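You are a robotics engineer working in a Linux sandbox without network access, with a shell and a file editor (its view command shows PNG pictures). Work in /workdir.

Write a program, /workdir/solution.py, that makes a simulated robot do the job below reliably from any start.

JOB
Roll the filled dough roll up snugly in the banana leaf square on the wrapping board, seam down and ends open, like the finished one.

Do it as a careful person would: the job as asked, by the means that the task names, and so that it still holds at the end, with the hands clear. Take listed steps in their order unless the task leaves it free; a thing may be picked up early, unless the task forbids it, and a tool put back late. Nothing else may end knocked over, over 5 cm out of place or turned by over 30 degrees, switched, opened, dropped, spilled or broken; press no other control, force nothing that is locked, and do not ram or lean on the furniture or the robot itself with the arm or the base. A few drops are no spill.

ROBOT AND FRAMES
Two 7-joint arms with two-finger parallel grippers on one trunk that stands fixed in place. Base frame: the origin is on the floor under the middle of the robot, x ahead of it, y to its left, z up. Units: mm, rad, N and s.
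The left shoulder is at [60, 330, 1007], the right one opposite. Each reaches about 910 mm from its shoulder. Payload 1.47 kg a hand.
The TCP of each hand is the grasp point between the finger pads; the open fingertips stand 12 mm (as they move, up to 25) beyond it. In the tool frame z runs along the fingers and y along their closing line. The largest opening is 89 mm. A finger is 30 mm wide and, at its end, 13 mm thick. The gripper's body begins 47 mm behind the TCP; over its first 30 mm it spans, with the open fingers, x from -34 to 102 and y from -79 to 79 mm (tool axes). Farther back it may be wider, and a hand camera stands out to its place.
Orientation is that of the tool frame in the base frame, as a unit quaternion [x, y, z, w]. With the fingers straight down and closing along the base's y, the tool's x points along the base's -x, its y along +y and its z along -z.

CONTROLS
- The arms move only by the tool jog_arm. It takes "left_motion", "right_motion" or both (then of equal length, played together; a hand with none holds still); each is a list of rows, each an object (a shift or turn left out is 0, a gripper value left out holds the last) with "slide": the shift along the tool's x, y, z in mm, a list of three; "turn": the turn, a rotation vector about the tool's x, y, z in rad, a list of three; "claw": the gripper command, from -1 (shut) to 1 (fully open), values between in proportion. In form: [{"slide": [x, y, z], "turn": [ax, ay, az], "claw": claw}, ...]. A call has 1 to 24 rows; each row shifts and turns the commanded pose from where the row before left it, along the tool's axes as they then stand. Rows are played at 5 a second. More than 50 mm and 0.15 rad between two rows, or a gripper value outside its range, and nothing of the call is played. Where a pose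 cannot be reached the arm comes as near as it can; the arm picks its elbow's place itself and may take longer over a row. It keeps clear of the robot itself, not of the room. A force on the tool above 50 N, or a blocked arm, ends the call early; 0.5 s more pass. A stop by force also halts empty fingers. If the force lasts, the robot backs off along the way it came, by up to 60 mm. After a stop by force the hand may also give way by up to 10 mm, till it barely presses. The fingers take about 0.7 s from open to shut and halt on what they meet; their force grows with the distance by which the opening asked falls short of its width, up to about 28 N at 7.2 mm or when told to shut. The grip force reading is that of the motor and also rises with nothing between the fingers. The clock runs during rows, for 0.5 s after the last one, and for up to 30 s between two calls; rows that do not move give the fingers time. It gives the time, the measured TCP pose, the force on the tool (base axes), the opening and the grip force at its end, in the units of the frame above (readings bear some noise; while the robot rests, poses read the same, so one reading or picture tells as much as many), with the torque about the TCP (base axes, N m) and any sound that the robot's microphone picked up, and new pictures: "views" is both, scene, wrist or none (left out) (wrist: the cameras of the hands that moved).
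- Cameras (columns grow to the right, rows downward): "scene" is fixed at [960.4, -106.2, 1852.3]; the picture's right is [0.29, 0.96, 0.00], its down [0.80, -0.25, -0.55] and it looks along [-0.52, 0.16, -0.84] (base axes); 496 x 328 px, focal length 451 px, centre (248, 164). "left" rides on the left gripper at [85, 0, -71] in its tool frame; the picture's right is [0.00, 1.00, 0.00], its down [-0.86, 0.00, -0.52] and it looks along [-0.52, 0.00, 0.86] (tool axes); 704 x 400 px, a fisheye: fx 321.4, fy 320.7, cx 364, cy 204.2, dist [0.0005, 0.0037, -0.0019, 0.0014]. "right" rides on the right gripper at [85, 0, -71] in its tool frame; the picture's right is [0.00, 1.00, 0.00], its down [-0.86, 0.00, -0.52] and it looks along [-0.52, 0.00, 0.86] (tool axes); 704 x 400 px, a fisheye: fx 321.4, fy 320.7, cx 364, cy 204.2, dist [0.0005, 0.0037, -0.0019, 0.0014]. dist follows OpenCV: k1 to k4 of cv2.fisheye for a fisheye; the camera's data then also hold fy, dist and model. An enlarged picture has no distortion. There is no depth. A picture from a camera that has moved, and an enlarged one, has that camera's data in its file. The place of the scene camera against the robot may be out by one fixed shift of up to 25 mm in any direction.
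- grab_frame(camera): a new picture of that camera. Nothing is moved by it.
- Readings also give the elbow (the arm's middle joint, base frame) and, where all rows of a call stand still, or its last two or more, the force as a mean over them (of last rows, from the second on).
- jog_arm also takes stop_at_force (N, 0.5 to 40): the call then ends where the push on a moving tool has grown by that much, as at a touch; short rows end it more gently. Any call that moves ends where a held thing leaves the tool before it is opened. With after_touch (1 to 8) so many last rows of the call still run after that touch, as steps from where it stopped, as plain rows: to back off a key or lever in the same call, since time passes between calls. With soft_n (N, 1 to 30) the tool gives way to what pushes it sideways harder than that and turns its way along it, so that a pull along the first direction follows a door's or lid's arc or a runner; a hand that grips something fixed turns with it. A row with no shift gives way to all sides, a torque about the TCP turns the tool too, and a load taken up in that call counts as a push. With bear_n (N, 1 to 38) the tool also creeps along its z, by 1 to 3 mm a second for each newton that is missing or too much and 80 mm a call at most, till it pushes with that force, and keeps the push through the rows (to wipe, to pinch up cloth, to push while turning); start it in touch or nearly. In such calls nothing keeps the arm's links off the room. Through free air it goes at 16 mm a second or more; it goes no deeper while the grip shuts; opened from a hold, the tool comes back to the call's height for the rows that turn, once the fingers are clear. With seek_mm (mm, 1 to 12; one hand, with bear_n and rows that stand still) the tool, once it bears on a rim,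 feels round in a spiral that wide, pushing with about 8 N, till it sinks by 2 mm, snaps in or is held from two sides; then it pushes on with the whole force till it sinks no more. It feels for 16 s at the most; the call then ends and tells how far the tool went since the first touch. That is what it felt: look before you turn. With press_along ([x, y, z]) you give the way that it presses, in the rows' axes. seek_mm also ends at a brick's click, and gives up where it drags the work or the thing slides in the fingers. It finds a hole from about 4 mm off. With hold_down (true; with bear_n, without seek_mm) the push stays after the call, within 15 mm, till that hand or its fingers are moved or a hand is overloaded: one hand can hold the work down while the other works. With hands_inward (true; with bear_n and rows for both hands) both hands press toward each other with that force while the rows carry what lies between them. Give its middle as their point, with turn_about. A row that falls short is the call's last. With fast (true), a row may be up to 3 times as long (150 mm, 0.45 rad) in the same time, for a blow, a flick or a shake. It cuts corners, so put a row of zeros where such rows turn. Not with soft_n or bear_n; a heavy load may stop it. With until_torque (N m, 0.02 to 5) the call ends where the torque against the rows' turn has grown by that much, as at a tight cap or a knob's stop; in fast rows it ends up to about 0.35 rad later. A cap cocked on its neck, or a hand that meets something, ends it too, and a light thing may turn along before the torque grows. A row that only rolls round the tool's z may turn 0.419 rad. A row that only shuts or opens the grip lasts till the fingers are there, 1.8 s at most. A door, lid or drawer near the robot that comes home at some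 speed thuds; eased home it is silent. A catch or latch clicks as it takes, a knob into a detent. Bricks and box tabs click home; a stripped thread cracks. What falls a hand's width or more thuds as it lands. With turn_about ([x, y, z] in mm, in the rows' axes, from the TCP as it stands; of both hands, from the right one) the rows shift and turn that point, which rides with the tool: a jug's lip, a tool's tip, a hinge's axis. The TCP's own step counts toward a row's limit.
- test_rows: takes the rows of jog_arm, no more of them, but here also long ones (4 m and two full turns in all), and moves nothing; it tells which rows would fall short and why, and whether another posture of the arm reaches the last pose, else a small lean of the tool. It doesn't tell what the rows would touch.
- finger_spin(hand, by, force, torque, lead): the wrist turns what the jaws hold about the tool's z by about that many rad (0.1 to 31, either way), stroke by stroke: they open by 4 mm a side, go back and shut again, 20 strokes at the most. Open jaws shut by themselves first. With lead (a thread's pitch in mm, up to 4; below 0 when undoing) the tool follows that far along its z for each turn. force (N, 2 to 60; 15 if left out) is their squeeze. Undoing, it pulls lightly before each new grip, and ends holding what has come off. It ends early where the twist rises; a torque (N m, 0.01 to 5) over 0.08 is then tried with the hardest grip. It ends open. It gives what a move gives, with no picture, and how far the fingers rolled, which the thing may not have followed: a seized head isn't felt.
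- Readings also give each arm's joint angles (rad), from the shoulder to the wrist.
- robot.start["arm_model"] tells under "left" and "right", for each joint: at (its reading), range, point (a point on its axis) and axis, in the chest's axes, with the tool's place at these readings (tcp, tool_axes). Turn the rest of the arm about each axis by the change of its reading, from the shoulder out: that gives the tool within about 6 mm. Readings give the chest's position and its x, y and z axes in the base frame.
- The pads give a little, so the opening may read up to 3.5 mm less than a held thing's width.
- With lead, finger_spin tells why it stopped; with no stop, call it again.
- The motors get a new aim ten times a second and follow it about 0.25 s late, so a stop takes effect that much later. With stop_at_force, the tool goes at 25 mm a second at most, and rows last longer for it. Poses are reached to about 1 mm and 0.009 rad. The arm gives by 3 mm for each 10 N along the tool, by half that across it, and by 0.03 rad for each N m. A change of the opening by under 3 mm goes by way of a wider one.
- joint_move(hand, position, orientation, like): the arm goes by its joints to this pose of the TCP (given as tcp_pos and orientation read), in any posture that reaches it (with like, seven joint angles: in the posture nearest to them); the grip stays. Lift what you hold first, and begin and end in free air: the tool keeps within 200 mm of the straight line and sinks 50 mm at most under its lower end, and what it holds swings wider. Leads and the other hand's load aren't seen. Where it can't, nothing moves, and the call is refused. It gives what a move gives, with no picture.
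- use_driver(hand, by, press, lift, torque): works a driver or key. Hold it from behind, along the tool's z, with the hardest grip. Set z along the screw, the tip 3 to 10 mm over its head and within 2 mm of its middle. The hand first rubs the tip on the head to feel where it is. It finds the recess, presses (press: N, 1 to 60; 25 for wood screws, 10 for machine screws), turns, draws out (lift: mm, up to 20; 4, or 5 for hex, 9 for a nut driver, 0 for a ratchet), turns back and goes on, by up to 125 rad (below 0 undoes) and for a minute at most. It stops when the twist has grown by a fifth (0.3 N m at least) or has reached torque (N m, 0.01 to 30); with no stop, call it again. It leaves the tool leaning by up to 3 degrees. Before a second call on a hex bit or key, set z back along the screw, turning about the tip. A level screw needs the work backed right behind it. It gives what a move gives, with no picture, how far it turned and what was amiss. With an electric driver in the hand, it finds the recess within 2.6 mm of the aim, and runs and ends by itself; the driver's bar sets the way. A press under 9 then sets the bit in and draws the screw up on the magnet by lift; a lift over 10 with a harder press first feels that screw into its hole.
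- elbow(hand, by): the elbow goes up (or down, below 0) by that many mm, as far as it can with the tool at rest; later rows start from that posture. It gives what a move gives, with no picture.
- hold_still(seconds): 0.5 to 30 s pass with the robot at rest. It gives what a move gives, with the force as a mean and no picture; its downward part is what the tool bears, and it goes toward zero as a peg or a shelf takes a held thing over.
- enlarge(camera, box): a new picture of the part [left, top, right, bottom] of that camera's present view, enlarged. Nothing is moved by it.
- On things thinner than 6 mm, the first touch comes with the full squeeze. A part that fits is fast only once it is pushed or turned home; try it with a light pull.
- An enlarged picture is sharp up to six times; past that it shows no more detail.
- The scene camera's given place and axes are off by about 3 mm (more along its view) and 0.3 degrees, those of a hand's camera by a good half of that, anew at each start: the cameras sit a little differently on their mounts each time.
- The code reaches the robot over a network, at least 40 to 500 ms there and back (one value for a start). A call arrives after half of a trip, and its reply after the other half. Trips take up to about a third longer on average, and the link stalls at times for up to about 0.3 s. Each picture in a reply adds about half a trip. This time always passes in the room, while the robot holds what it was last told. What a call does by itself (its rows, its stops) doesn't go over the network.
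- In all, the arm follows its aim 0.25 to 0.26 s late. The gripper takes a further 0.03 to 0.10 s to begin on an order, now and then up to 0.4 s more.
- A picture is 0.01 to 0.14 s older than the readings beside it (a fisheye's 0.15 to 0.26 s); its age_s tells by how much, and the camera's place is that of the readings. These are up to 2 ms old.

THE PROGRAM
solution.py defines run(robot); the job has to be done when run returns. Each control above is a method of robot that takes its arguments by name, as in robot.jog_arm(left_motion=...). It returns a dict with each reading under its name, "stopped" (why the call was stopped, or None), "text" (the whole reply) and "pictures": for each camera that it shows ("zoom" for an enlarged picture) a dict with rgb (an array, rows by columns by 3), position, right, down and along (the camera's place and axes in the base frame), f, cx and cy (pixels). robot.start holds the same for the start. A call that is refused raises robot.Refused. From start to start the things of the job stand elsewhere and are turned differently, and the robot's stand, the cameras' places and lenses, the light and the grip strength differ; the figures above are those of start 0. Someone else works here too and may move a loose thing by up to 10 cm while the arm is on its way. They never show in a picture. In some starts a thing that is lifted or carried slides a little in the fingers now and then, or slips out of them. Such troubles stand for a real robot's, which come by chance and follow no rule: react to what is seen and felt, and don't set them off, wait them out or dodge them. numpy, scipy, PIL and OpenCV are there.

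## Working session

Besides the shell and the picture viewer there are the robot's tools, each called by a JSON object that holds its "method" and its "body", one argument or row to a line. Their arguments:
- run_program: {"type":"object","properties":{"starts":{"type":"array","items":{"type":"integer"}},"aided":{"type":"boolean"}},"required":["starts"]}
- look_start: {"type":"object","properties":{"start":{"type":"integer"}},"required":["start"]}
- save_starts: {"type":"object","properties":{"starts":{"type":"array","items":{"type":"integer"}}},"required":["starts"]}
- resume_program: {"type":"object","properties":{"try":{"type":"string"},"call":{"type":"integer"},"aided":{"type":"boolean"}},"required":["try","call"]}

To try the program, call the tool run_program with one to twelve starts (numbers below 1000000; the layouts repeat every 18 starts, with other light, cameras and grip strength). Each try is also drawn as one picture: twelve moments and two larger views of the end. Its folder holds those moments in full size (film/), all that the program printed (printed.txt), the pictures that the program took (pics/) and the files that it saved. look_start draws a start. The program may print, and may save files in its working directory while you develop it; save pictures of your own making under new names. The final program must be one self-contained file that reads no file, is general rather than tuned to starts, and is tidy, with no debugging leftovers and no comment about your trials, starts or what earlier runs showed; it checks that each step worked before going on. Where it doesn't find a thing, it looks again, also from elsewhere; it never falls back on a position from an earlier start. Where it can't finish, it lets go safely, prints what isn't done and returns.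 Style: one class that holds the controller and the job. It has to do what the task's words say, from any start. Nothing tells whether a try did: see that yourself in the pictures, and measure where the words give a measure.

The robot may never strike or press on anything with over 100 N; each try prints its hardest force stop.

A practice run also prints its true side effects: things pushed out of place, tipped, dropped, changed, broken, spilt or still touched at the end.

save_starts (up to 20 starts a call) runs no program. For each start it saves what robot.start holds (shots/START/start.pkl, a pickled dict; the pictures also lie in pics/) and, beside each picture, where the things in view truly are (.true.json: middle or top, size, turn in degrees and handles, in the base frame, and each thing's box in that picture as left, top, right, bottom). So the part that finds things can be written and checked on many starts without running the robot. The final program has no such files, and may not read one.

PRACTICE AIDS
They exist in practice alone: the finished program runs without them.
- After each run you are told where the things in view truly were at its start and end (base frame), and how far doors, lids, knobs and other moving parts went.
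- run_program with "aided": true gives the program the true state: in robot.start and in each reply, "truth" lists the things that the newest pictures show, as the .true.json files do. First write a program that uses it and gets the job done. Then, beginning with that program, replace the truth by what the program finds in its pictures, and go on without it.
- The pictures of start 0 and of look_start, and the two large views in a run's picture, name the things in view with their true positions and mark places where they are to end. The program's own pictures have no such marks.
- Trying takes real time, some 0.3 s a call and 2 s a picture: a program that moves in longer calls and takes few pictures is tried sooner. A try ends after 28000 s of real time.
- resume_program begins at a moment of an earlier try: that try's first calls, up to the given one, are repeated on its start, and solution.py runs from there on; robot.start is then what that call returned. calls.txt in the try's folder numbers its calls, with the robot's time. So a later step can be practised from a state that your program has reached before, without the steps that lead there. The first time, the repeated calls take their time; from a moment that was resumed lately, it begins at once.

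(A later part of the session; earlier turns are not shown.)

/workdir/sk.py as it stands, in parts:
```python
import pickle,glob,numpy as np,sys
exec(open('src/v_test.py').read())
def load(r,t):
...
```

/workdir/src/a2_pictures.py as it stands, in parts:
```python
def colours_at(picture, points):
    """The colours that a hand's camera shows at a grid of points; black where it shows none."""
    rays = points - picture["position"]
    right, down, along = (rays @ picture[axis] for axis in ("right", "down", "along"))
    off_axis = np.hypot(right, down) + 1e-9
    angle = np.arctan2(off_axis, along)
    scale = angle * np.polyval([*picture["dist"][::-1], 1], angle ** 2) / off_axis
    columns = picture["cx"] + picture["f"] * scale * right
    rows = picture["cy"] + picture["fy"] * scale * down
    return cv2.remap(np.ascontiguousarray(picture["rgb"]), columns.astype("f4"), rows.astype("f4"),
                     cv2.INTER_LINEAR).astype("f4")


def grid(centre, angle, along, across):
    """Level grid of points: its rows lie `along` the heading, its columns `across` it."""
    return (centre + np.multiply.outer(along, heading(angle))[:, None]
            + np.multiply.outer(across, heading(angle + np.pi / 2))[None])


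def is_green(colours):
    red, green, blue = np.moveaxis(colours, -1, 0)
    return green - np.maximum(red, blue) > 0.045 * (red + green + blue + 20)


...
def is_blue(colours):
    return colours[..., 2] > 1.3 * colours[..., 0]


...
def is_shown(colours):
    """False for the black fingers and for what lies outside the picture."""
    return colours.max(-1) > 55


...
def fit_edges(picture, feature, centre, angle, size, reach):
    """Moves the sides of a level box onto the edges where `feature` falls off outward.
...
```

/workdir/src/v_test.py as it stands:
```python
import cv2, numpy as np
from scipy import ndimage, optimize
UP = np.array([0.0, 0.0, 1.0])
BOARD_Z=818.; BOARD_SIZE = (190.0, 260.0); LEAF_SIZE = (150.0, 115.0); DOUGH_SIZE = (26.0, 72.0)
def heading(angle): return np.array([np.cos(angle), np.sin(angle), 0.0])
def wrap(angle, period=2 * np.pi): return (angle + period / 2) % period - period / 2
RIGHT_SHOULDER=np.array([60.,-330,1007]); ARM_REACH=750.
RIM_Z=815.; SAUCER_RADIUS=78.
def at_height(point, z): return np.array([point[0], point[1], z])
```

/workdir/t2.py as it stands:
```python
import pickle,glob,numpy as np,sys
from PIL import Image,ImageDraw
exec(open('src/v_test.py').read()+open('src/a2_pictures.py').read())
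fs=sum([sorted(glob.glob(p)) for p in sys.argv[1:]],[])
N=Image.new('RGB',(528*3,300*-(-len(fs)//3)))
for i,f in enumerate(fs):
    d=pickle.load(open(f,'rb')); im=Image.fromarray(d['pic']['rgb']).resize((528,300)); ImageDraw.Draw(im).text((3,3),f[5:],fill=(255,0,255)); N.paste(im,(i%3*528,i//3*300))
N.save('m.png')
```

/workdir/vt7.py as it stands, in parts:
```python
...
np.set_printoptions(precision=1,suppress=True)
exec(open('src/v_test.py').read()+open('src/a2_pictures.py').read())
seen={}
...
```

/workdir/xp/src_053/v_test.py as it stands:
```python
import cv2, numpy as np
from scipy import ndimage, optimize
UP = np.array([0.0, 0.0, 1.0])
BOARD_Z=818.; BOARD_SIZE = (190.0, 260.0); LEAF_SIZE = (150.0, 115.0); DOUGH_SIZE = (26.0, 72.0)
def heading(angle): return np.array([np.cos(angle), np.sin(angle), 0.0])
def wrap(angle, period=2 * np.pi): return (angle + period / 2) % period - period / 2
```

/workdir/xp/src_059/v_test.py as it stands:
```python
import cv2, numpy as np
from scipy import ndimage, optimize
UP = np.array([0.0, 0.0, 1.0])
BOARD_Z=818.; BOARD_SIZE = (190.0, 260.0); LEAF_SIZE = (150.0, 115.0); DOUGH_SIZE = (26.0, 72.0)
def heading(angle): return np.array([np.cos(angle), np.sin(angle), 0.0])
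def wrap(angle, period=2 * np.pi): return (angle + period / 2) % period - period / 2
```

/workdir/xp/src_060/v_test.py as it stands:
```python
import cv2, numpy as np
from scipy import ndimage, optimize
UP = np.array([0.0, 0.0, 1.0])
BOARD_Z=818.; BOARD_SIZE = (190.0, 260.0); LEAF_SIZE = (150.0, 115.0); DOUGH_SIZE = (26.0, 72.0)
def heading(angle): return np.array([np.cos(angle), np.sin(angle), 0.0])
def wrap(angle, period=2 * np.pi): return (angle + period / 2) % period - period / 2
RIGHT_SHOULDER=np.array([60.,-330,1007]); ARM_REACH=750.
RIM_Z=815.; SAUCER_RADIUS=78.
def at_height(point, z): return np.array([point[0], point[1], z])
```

View /workdir/m.png

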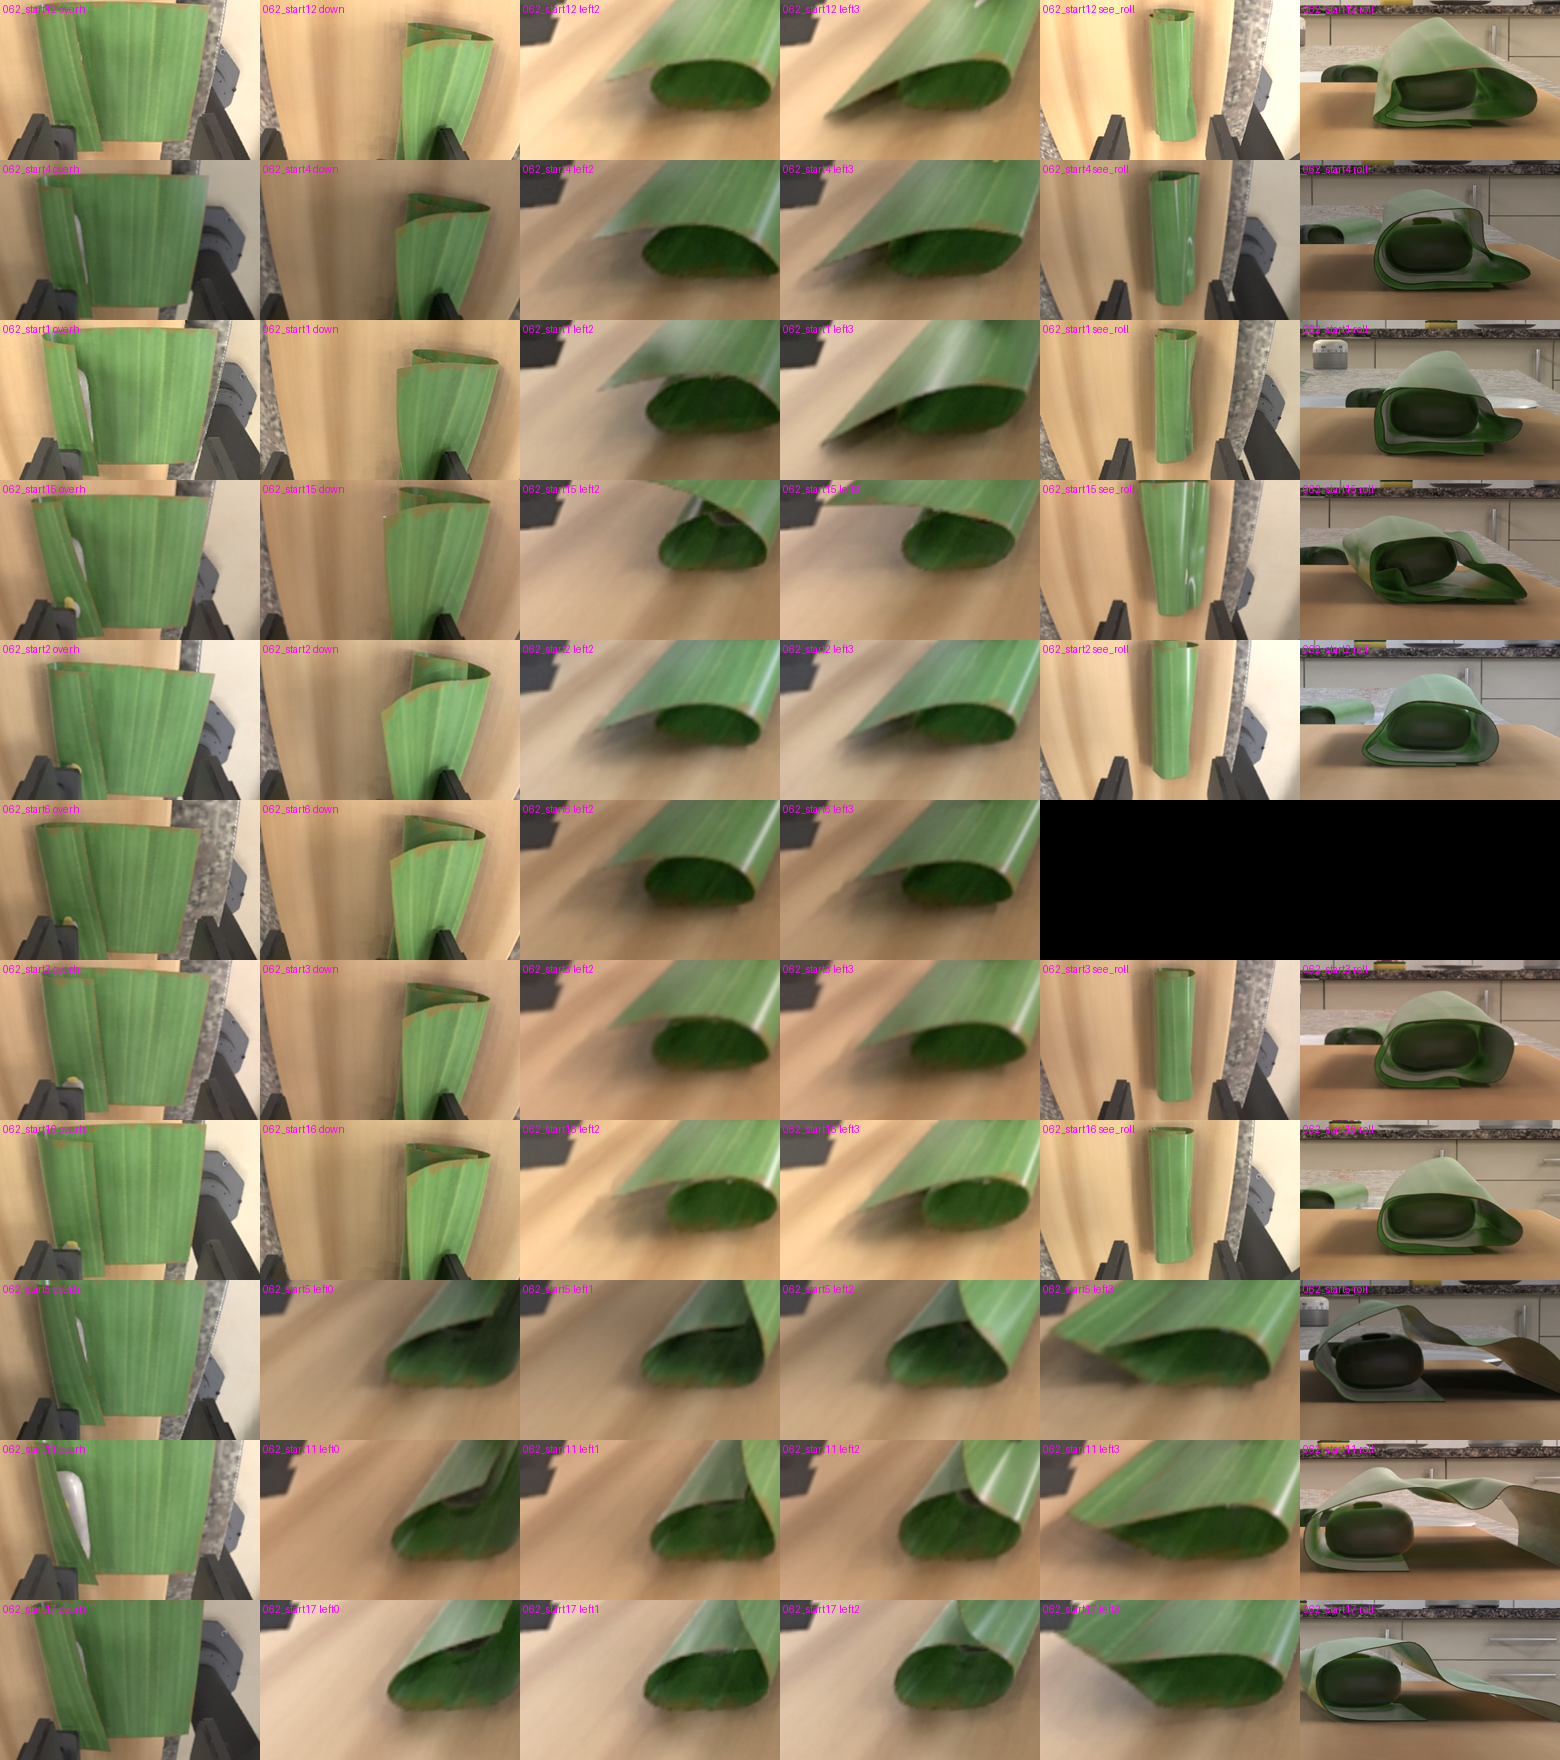

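```bash
cd /workdir && ls runs/062_start0 | tr '\n' ' '; python3 t2.py 'runs/062_start0/k*survey*'; python3 - <<'EOF'
import pickle,glob,numpy as np
for f in sorted(glob.glob('/workdir/runs/062_start0/k*.pkl')):
    d=pickle.load(open(f,'rb')); T=d['truth']; L=T.get('banana leaf square'); D=T.get('filled dough roll')
    print(f[-24:], L and np.round(L['centre']), L and np.round(L['corners'][0]), D and (np.round(D['centre']),D['yaw'],D['tilt']))
EOF
```

```text
calls.txt film film.png k00_wide_views.pkl k01_calibrate.pkl k02_calibrate.pkl k03_survey.pkl k04_locate_dough.pkl k05_locate_dough.pkl k06_lay_dough.pkl k07_survey.pkl k08_survey.pkl k09_locate_dough.pkl k10_locate_dough.pkl k11_lay_dough.pkl k12_survey.pkl k13_locate_dough.pkl k14_locate_dough.pkl k15_lay_dough.pkl k16_survey.pkl k17_survey.pkl k18_locate_dough.pkl k19_locate_dough.pkl k20_survey.pkl k21_locate_dough.pkl k22_locate_dough.pkl k23_lay_dough.pkl k24_survey.pkl pics printed.txt solution.py tart0/k00_wide_views.pkl [597.  21. 818.] [503.   8. 818.] (array([439., 258., 813.]), -118.0, 3)
start0/k01_calibrate.pkl [597.  21. 818.] [503.   8. 818.] (array([439., 258., 813.]), -118.0, 3)
start0/k02_calibrate.pkl [597.  21. 818.] [503.   8. 818.] (array([439., 258., 813.]), -118.0, 3)
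62_start0/k03_survey.pkl [597.  21. 818.] [503.   8. 818.] (array([439., 258., 813.]), -118.0, 3)
rt0/k04_locate_dough.pkl [597.  21. 818.] [503.   8. 818.] (array([439., 258., 813.]), -118.0, 3)
rt0/k05_locate_dough.pkl [597.  21. 818.] [503.   8. 818.] (array([439., 258., 813.]), -118.0, 3)
start0/k06_lay_dough.pkl [597.  21. 818.] [503.   8. 818.] (array([582.,   9., 865.]), -44.0, 5)
62_start0/k07_survey.pkl [629.  33. 818.] [587. -52. 818.] (array([583.,   8., 827.]), -44.0, 4)
62_start0/k08_survey.pkl [629.  33. 818.] [587. -52. 818.] (array([583.,   8., 827.]), -44.0, 4)
rt0/k09_locate_dough.pkl [629.  33. 818.] [587. -52. 818.] (array([583.,   8., 827.]), -44.0, 4)
rt0/k10_locate_dough.pkl [629.  33. 818.] [587. -52. 818.] (array([583.,   8., 827.]), -44.0, 4)
start0/k11_lay_dough.pkl [630.  32. 818.] [587. -52. 818.] (array([612.,  25., 861.]), -63.0, 4)
62_start0/k12_survey.pkl [633.  34. 818.] [590. -50. 818.] (array([613.,  25., 827.]), -63.0, 4)
rt0/k13_locate_dough.pkl [633.  34. 818.] [590. -50. 818.] (array([613.,  25., 827.]), -63.0, 4)
rt0/k14_locate_dough.pkl [633.  34. 818.] [590. -50. 818.] (array([613.,  25., 827.]), -63.0, 4)
start0/k15_lay_dough.pkl [632.  33. 818.] [588. -50. 818.] (array([615.,  27., 859.]), -64.0, 4)
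62_start0/k16_survey.pkl [669.  22. 818.] [596. -39. 818.] (array([614.,  26., 827.]), -65.0, 4)
62_start0/k17_survey.pkl [669.  22. 818.] [596. -39. 818.] (array([614.,  26., 827.]), -65.0, 4)
rt0/k18_locate_dough.pkl [669.  22. 818.] [596. -39. 818.] (array([614.,  26., 827.]), -65.0, 4)
rt0/k19_locate_dough.pkl [669.  22. 818.] [596. -39. 818.] (array([614.,  26., 827.]), -65.0, 4)
62_start0/k20_survey.pkl [668.  21. 818.] [595. -39. 818.] (array([614.,  27., 827.]), -68.0, 4)
rt0/k21_locate_dough.pkl [668.  21. 818.] [595. -39. 818.] (array([614.,  27., 827.]), -68.0, 4)
rt0/k22_locate_dough.pkl [668.  21. 818.] [595. -39. 818.] (array([614.,  27., 827.]), -68.0, 4)
start0/k23_lay_dough.pkl [668.  21. 818.] [595. -39. 818.] (array([647.,  21., 862.]), -87.0, 4)
62_start0/k24_survey.pkl [668.  21. 818.] [595. -39. 818.] (array([650.,  23., 827.]), -87.0, 5)
```

View /workdir/m.png

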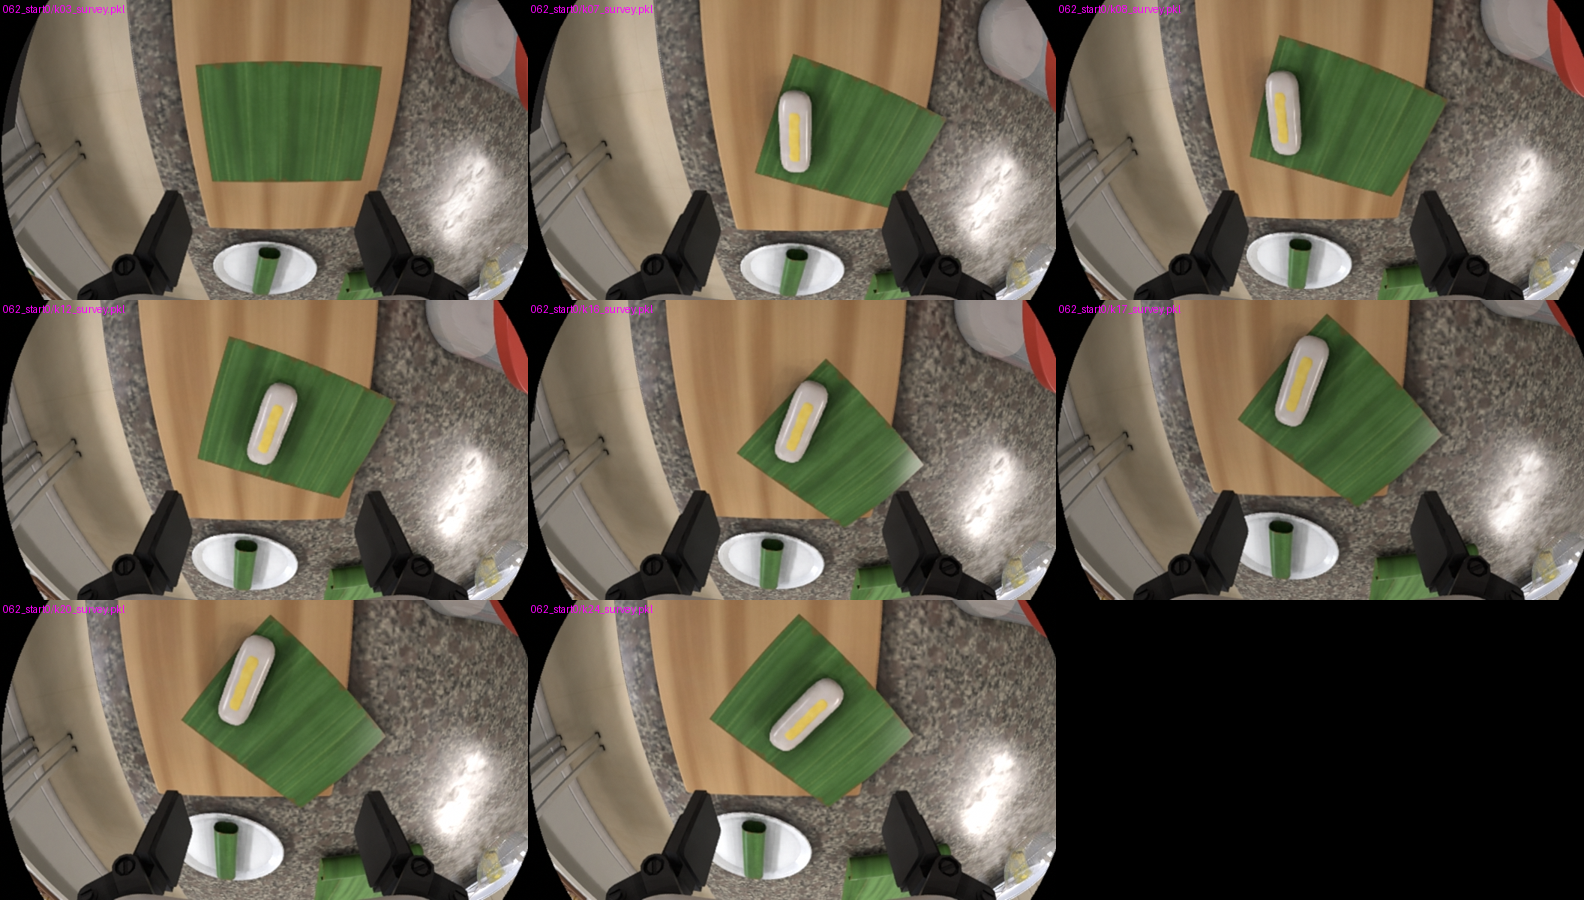

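```bash
cd /workdir && python3 - <<'EOF'
import pickle,glob,numpy as np
for r in sorted(glob.glob('runs/05[4-9]*')+glob.glob('runs/06*')):
    fs=sorted(glob.glob(r+'/k*.pkl')); prev=None; out=[]; n=0
    for f in fs:
        if 'dough_on' in f: break
        d=pickle.load(open(f,'rb')); L=d['truth'].get('banana leaf square'); n+='lay_dough' in f
        if not L: continue
        if prev and not('survey' in f and 'survey' in prev[0]):
            m=np.linalg.norm(np.array(L['centre'])-prev[1])
            if m>4: out.append('%s>%s %.0f'%(prev[0].split('/')[-1][:8],f.split('/')[-1][:8],m))
        prev=(f,np.array(L['centre']))
    if out or n>2: print(r[5:],n,out)
EOF
```

```text
055_start0 0 ['k01_R0.p>k02_L1.p 36', 'k03_R1.p>k04_L2.p 124', 'k05_R2.p>k06_L3.p 18', 'k07_R3.p>k08_L4.p 24', 'k09_R4.p>k10_L5.p 15', 'k11_R5.p>k12_L6.p 26']
056_start2 0 ['k01_R0.p>k02_L1.p 36', 'k03_R1.p>k04_L2.p 121', 'k05_R2.p>k06_L3.p 19', 'k07_R3.p>k08_L4.p 25', 'k09_R4.p>k10_L5.p 12', 'k11_R5.p>k12_L6.p 26']
057_start14 2 ['k06_lay_>k07_surv 8']
058_start6 3 []
060_start26 3 []
061_start0 3 ['k06_lay_>k07_surv 41', 'k11_lay_>k12_surv 9']
061_start14 3 []
061_start22 3 []
061_start4 3 []
061_start5 3 []
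062_start0 4 ['k06_lay_>k07_surv 34', 'k15_lay_>k16_surv 39']
062_start15 3 []
062_start4 3 []
062_start5 3 []
```

```bash
cd /workdir && python3 - <<'EOF'
import pickle,glob,numpy as np
exec(open('src/v_test.py').read()+open('src/a2_pictures.py').read())
R=[]
for r in sorted(glob.glob('runs/05[7-9]*')+glob.glob('runs/06*')):
    fs=sorted(glob.glob(r+'/k*.pkl'))
    for a,b,p in zip(fs[1:],fs[2:],fs):
        if 'lay_dough' in a and 'survey' in b:
            d=pickle.load(open(a,'rb')); e=pickle.load(open(b,'rb'))
            L=d['truth'].get('banana leaf square'); D=d['truth'].get('filled dough roll'); M=e['truth'].get('banana leaf square')
            if not(L and D and M): continue
            R.append((round(D['centre'][2]-(d['tcp'][0][2]-26),1),round(np.linalg.norm(np.array(L['centre'])-M['centre'])),int(D['tilt']),r[5:].replace('start','')))
print(' '.join('%s:%s/%s/t%s'%(x[3],x[0],x[1],x[2]) for x in sorted(R) if x[1]>1 or abs(x[0]-2)>2.2)); print(len(R),np.percentile([x[0] for x in R],[10,50,90]))
d=pickle.load(open('runs/062_start0/k05_locate_dough.pkl','rb')); D=d['truth']['filled dough roll']
c=np.array(D['centre'],float); a=np.radians(D['yaw']+90)
for z in (818,813,808):
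  ray=c-d['pic']['position']; cc=c+ray*(z-c[2])/ray[2]
  col=colours_at(d['pic'],grid(cc,a,[-19,19],np.arange(-15,16))); print(col.mean(1).round(),is_blue(col).mean(1))
EOF
```

```text
058_14:2.3/3/t9 057_14:2.3/8/t7 062_0:2.4/39/t4 061_10:3.3/4/t5 062_0:3.7/4/t4 062_0:3.7/34/t5 061_0:3.9/9/t3 059_10:4.3/0/t4 062_6:4.3/0/t5 057_8:4.3/0/t7 059_13:4.3/0/t7 061_0:4.3/41/t3 060_24:4.4/0/t5 059_8:4.4/0/t10 057_10:4.5/0/t3 059_11:4.5/0/t4 061_6:4.5/0/t6 062_3:4.6/0/t4 057_13:4.6/0/t6 058_13:4.6/0/t8 060_18:4.7/0/t4 062_12:4.7/0/t5 062_16:4.7/0/t8 060_28:4.8/0/t3 061_14:4.8/0/t4 057_2:4.9/0/t7 060_26:4.9/0/t8 060_21:5.2/0/t4 061_12:5.3/0/t2 058_0:5.4/0/t6 061_14:11.6/0/t7 061_22:11.7/0/t3 062_5:11.7/0/t3 061_4:11.9/0/t4 062_15:12.0/0/t4 062_4:12.6/0/t4 061_5:14.4/1/t3
96 [2.35 3.9  5.05]
[[ 67.  79. 102.]
 [ 68.  79. 101.]] [1. 1.]
[[ 66.  77. 100.]
 [ 66.  78.  99.]] [1. 1.]
[[66. 77. 99.]
 [63. 74. 96.]] [1. 1.]
```

```bash
cd /workdir && cat > vt8.py <<'EOF'
import pickle,glob,numpy as np,sys
exec(open('src/v_test.py').read()+open('src/a2_pictures.py').read())
def frame(d):
    e=heading(d['yaw']); g=heading(d['yaw']+np.pi/2)
    return (lambda p:np.array([(p-d['origin'])@e,(p-d['origin'])@g,p[2]-818])),(lambda u,v,z:d['origin']+u*e+v*g+z*UP)
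def share(d,us,vs,z):
    col=colours_at(d['pic'],grid(frame(d)[1](0,0,z),d['yaw'],np.arange(*us),np.arange(*vs)))
    return is_green(col).sum()/max(1,is_shown(col).sum())
E=[];S=[];B=[]
for r in sorted(glob.glob('runs/05[7-9]*')+glob.glob('runs/06*')):
    f=glob.glob(r+'/k*dough_on*')
    if not f: continue
    d=pickle.load(open(sorted(f)[0],'rb')); loc,pt=frame(d); L=d['truth'].get('banana leaf square')
    ce,an,size=fit_edges(d['pic'],greenness,pt(10,0,0),d['yaw'],(60,115),10)
    C=np.array(sorted([loc(np.array(c)) for c in L['corners']],key=lambda p:(p[1]>0,p[0]))); ly=-np.degrees(np.arctan2(C[2,0]-C[0,0],C[2,1]-C[0,1]))
    edge=loc(ce)[0]-size[0]/2-1.2; E.append((r[5:],edge,edge-C[[0,2],0].mean(),np.degrees(an-d['yaw']),np.degrees(an-d['yaw'])-ly,loc(ce)[1],size[1]))
    f=sorted(glob.glob(r+'/k*overh*'))
    if f:
        d=pickle.load(open(f[0],'rb')); c=d['c'] or 73; S.append((round(share(d,(c-2,c+10),(-32,0),22),2),r[5:]))
    f=sorted(glob.glob(r+'/k*_let.*'))
    if f:
        d=pickle.load(open(f[0],'rb')); c=d['c'] or 73; B.append((round(share(d,(0,c-35),(-55,-20),0),2),round(share(d,(c+15,c+30),(-50,-20),12),2),r[5:]))
X=np.array([e[1:] for e in E]); print(len(X),np.median(X,0).round(1),np.percentile(X,[5,95],axis=0).round(1))
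for e in E:
    if abs(e[3])>2.5 or abs(e[1]+20)>4.5 or abs(e[4])>1.5: print(e[0],np.round(e[1:],1))
print(sorted(S)[:8]); print(sorted(B)[-4:],sorted(B,key=lambda b:b[1])[:5])
EOF
python3 vt8.py
```

```text
66 [-17.3   2.1  -1.5  -0.8  -1.6 112.9] [[-21.3  -0.5  -5.   -1.5  -5.  108.7]
 [-13.8   4.4   0.4  -0.3   4.4 115.6]]
057_start14 [-13.8   4.5  -1.9  -0.6  -0.3 108.1]
057_start2 [-21.2   1.2  -4.8   0.    4.8 115. ]
057_start4 [-14.    1.9  -5.8  -0.3   3.5 111.2]
057_start6 [-15.    2.5  -3.1  -1.2   1.6 111.4]
057_start9 [-18.6   2.8  -5.   -0.3   4.7 113.1]
058_start10 [-16.2   2.7  -3.2  -0.9  -1.6 112. ]
058_start14 [-13.2   3.7  -3.   -0.5  -0.2 108.3]
058_start15 [-17.3  -0.4  -5.3  -0.3   4.8 114.2]
059_start0 [-13.9   2.3  -2.4  -0.8   1.7 111. ]
059_start14 [-13.6   4.6  -2.9  -0.8  -1.6 108. ]
060_start19 [-22.9   3.   -2.1  -1.7   0.8 115.3]
060_start30 [-15.5   2.4  -1.5  -0.7   1.  112.4]
060_start34 [-1.980e+01  1.000e-01 -2.700e+00 -4.000e-01  2.200e+00  1.151e+02]
061_start10 [-26.5  -7.6  15.   -2.5   5.7 115. ]
061_start14 [-13.8   4.5  -1.8  -0.9  -3.5 108.4]
061_start15 [-2.120e+01  8.000e-01 -1.000e-01 -1.500e+00 -2.800e+00  1.145e+02]
061_start25 [-15.    3.7   0.3  -0.5  -1.6 110.6]
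061_start33 [-14.2   3.9  -1.7  -1.3  -3.1 109.7]
062_start2 [-18.6   0.2  -2.5  -0.5   1.5 115.2]
062_start3 [-1.610e+01  7.000e-01 -5.800e+00 -1.000e-01  3.400e+00  1.135e+02]
[(np.float64(0.5), '060_start19'), (np.float64(0.51), '057_start3'), (np.float64(0.56), '059_start8'), (np.float64(0.59), '058_start3'), (np.float64(0.6), '057_start14'), (np.float64(0.6), '059_start14'), (np.float64(0.67), '061_start0'), (np.float64(0.7), '057_start6')]
[(np.float64(0.0), np.float64(1.04), '062_start4'), (np.float64(0.0), np.float64(1.27), '061_start4'), (np.float64(0.0), np.float64(1.47), '057_start4'), (np.float64(0.0), np.float64(1.47), '061_start5')] [(np.float64(0.0), np.float64(0.83), '061_start10'), (np.float64(0.0), np.float64(0.89), '058_start13'), (np.float64(0.0), np.float64(0.92), '058_start15'), (np.float64(0.0), np.float64(0.93), '059_start14'), (np.float64(0.0), np.float64(0.94), '057_start14')]
```

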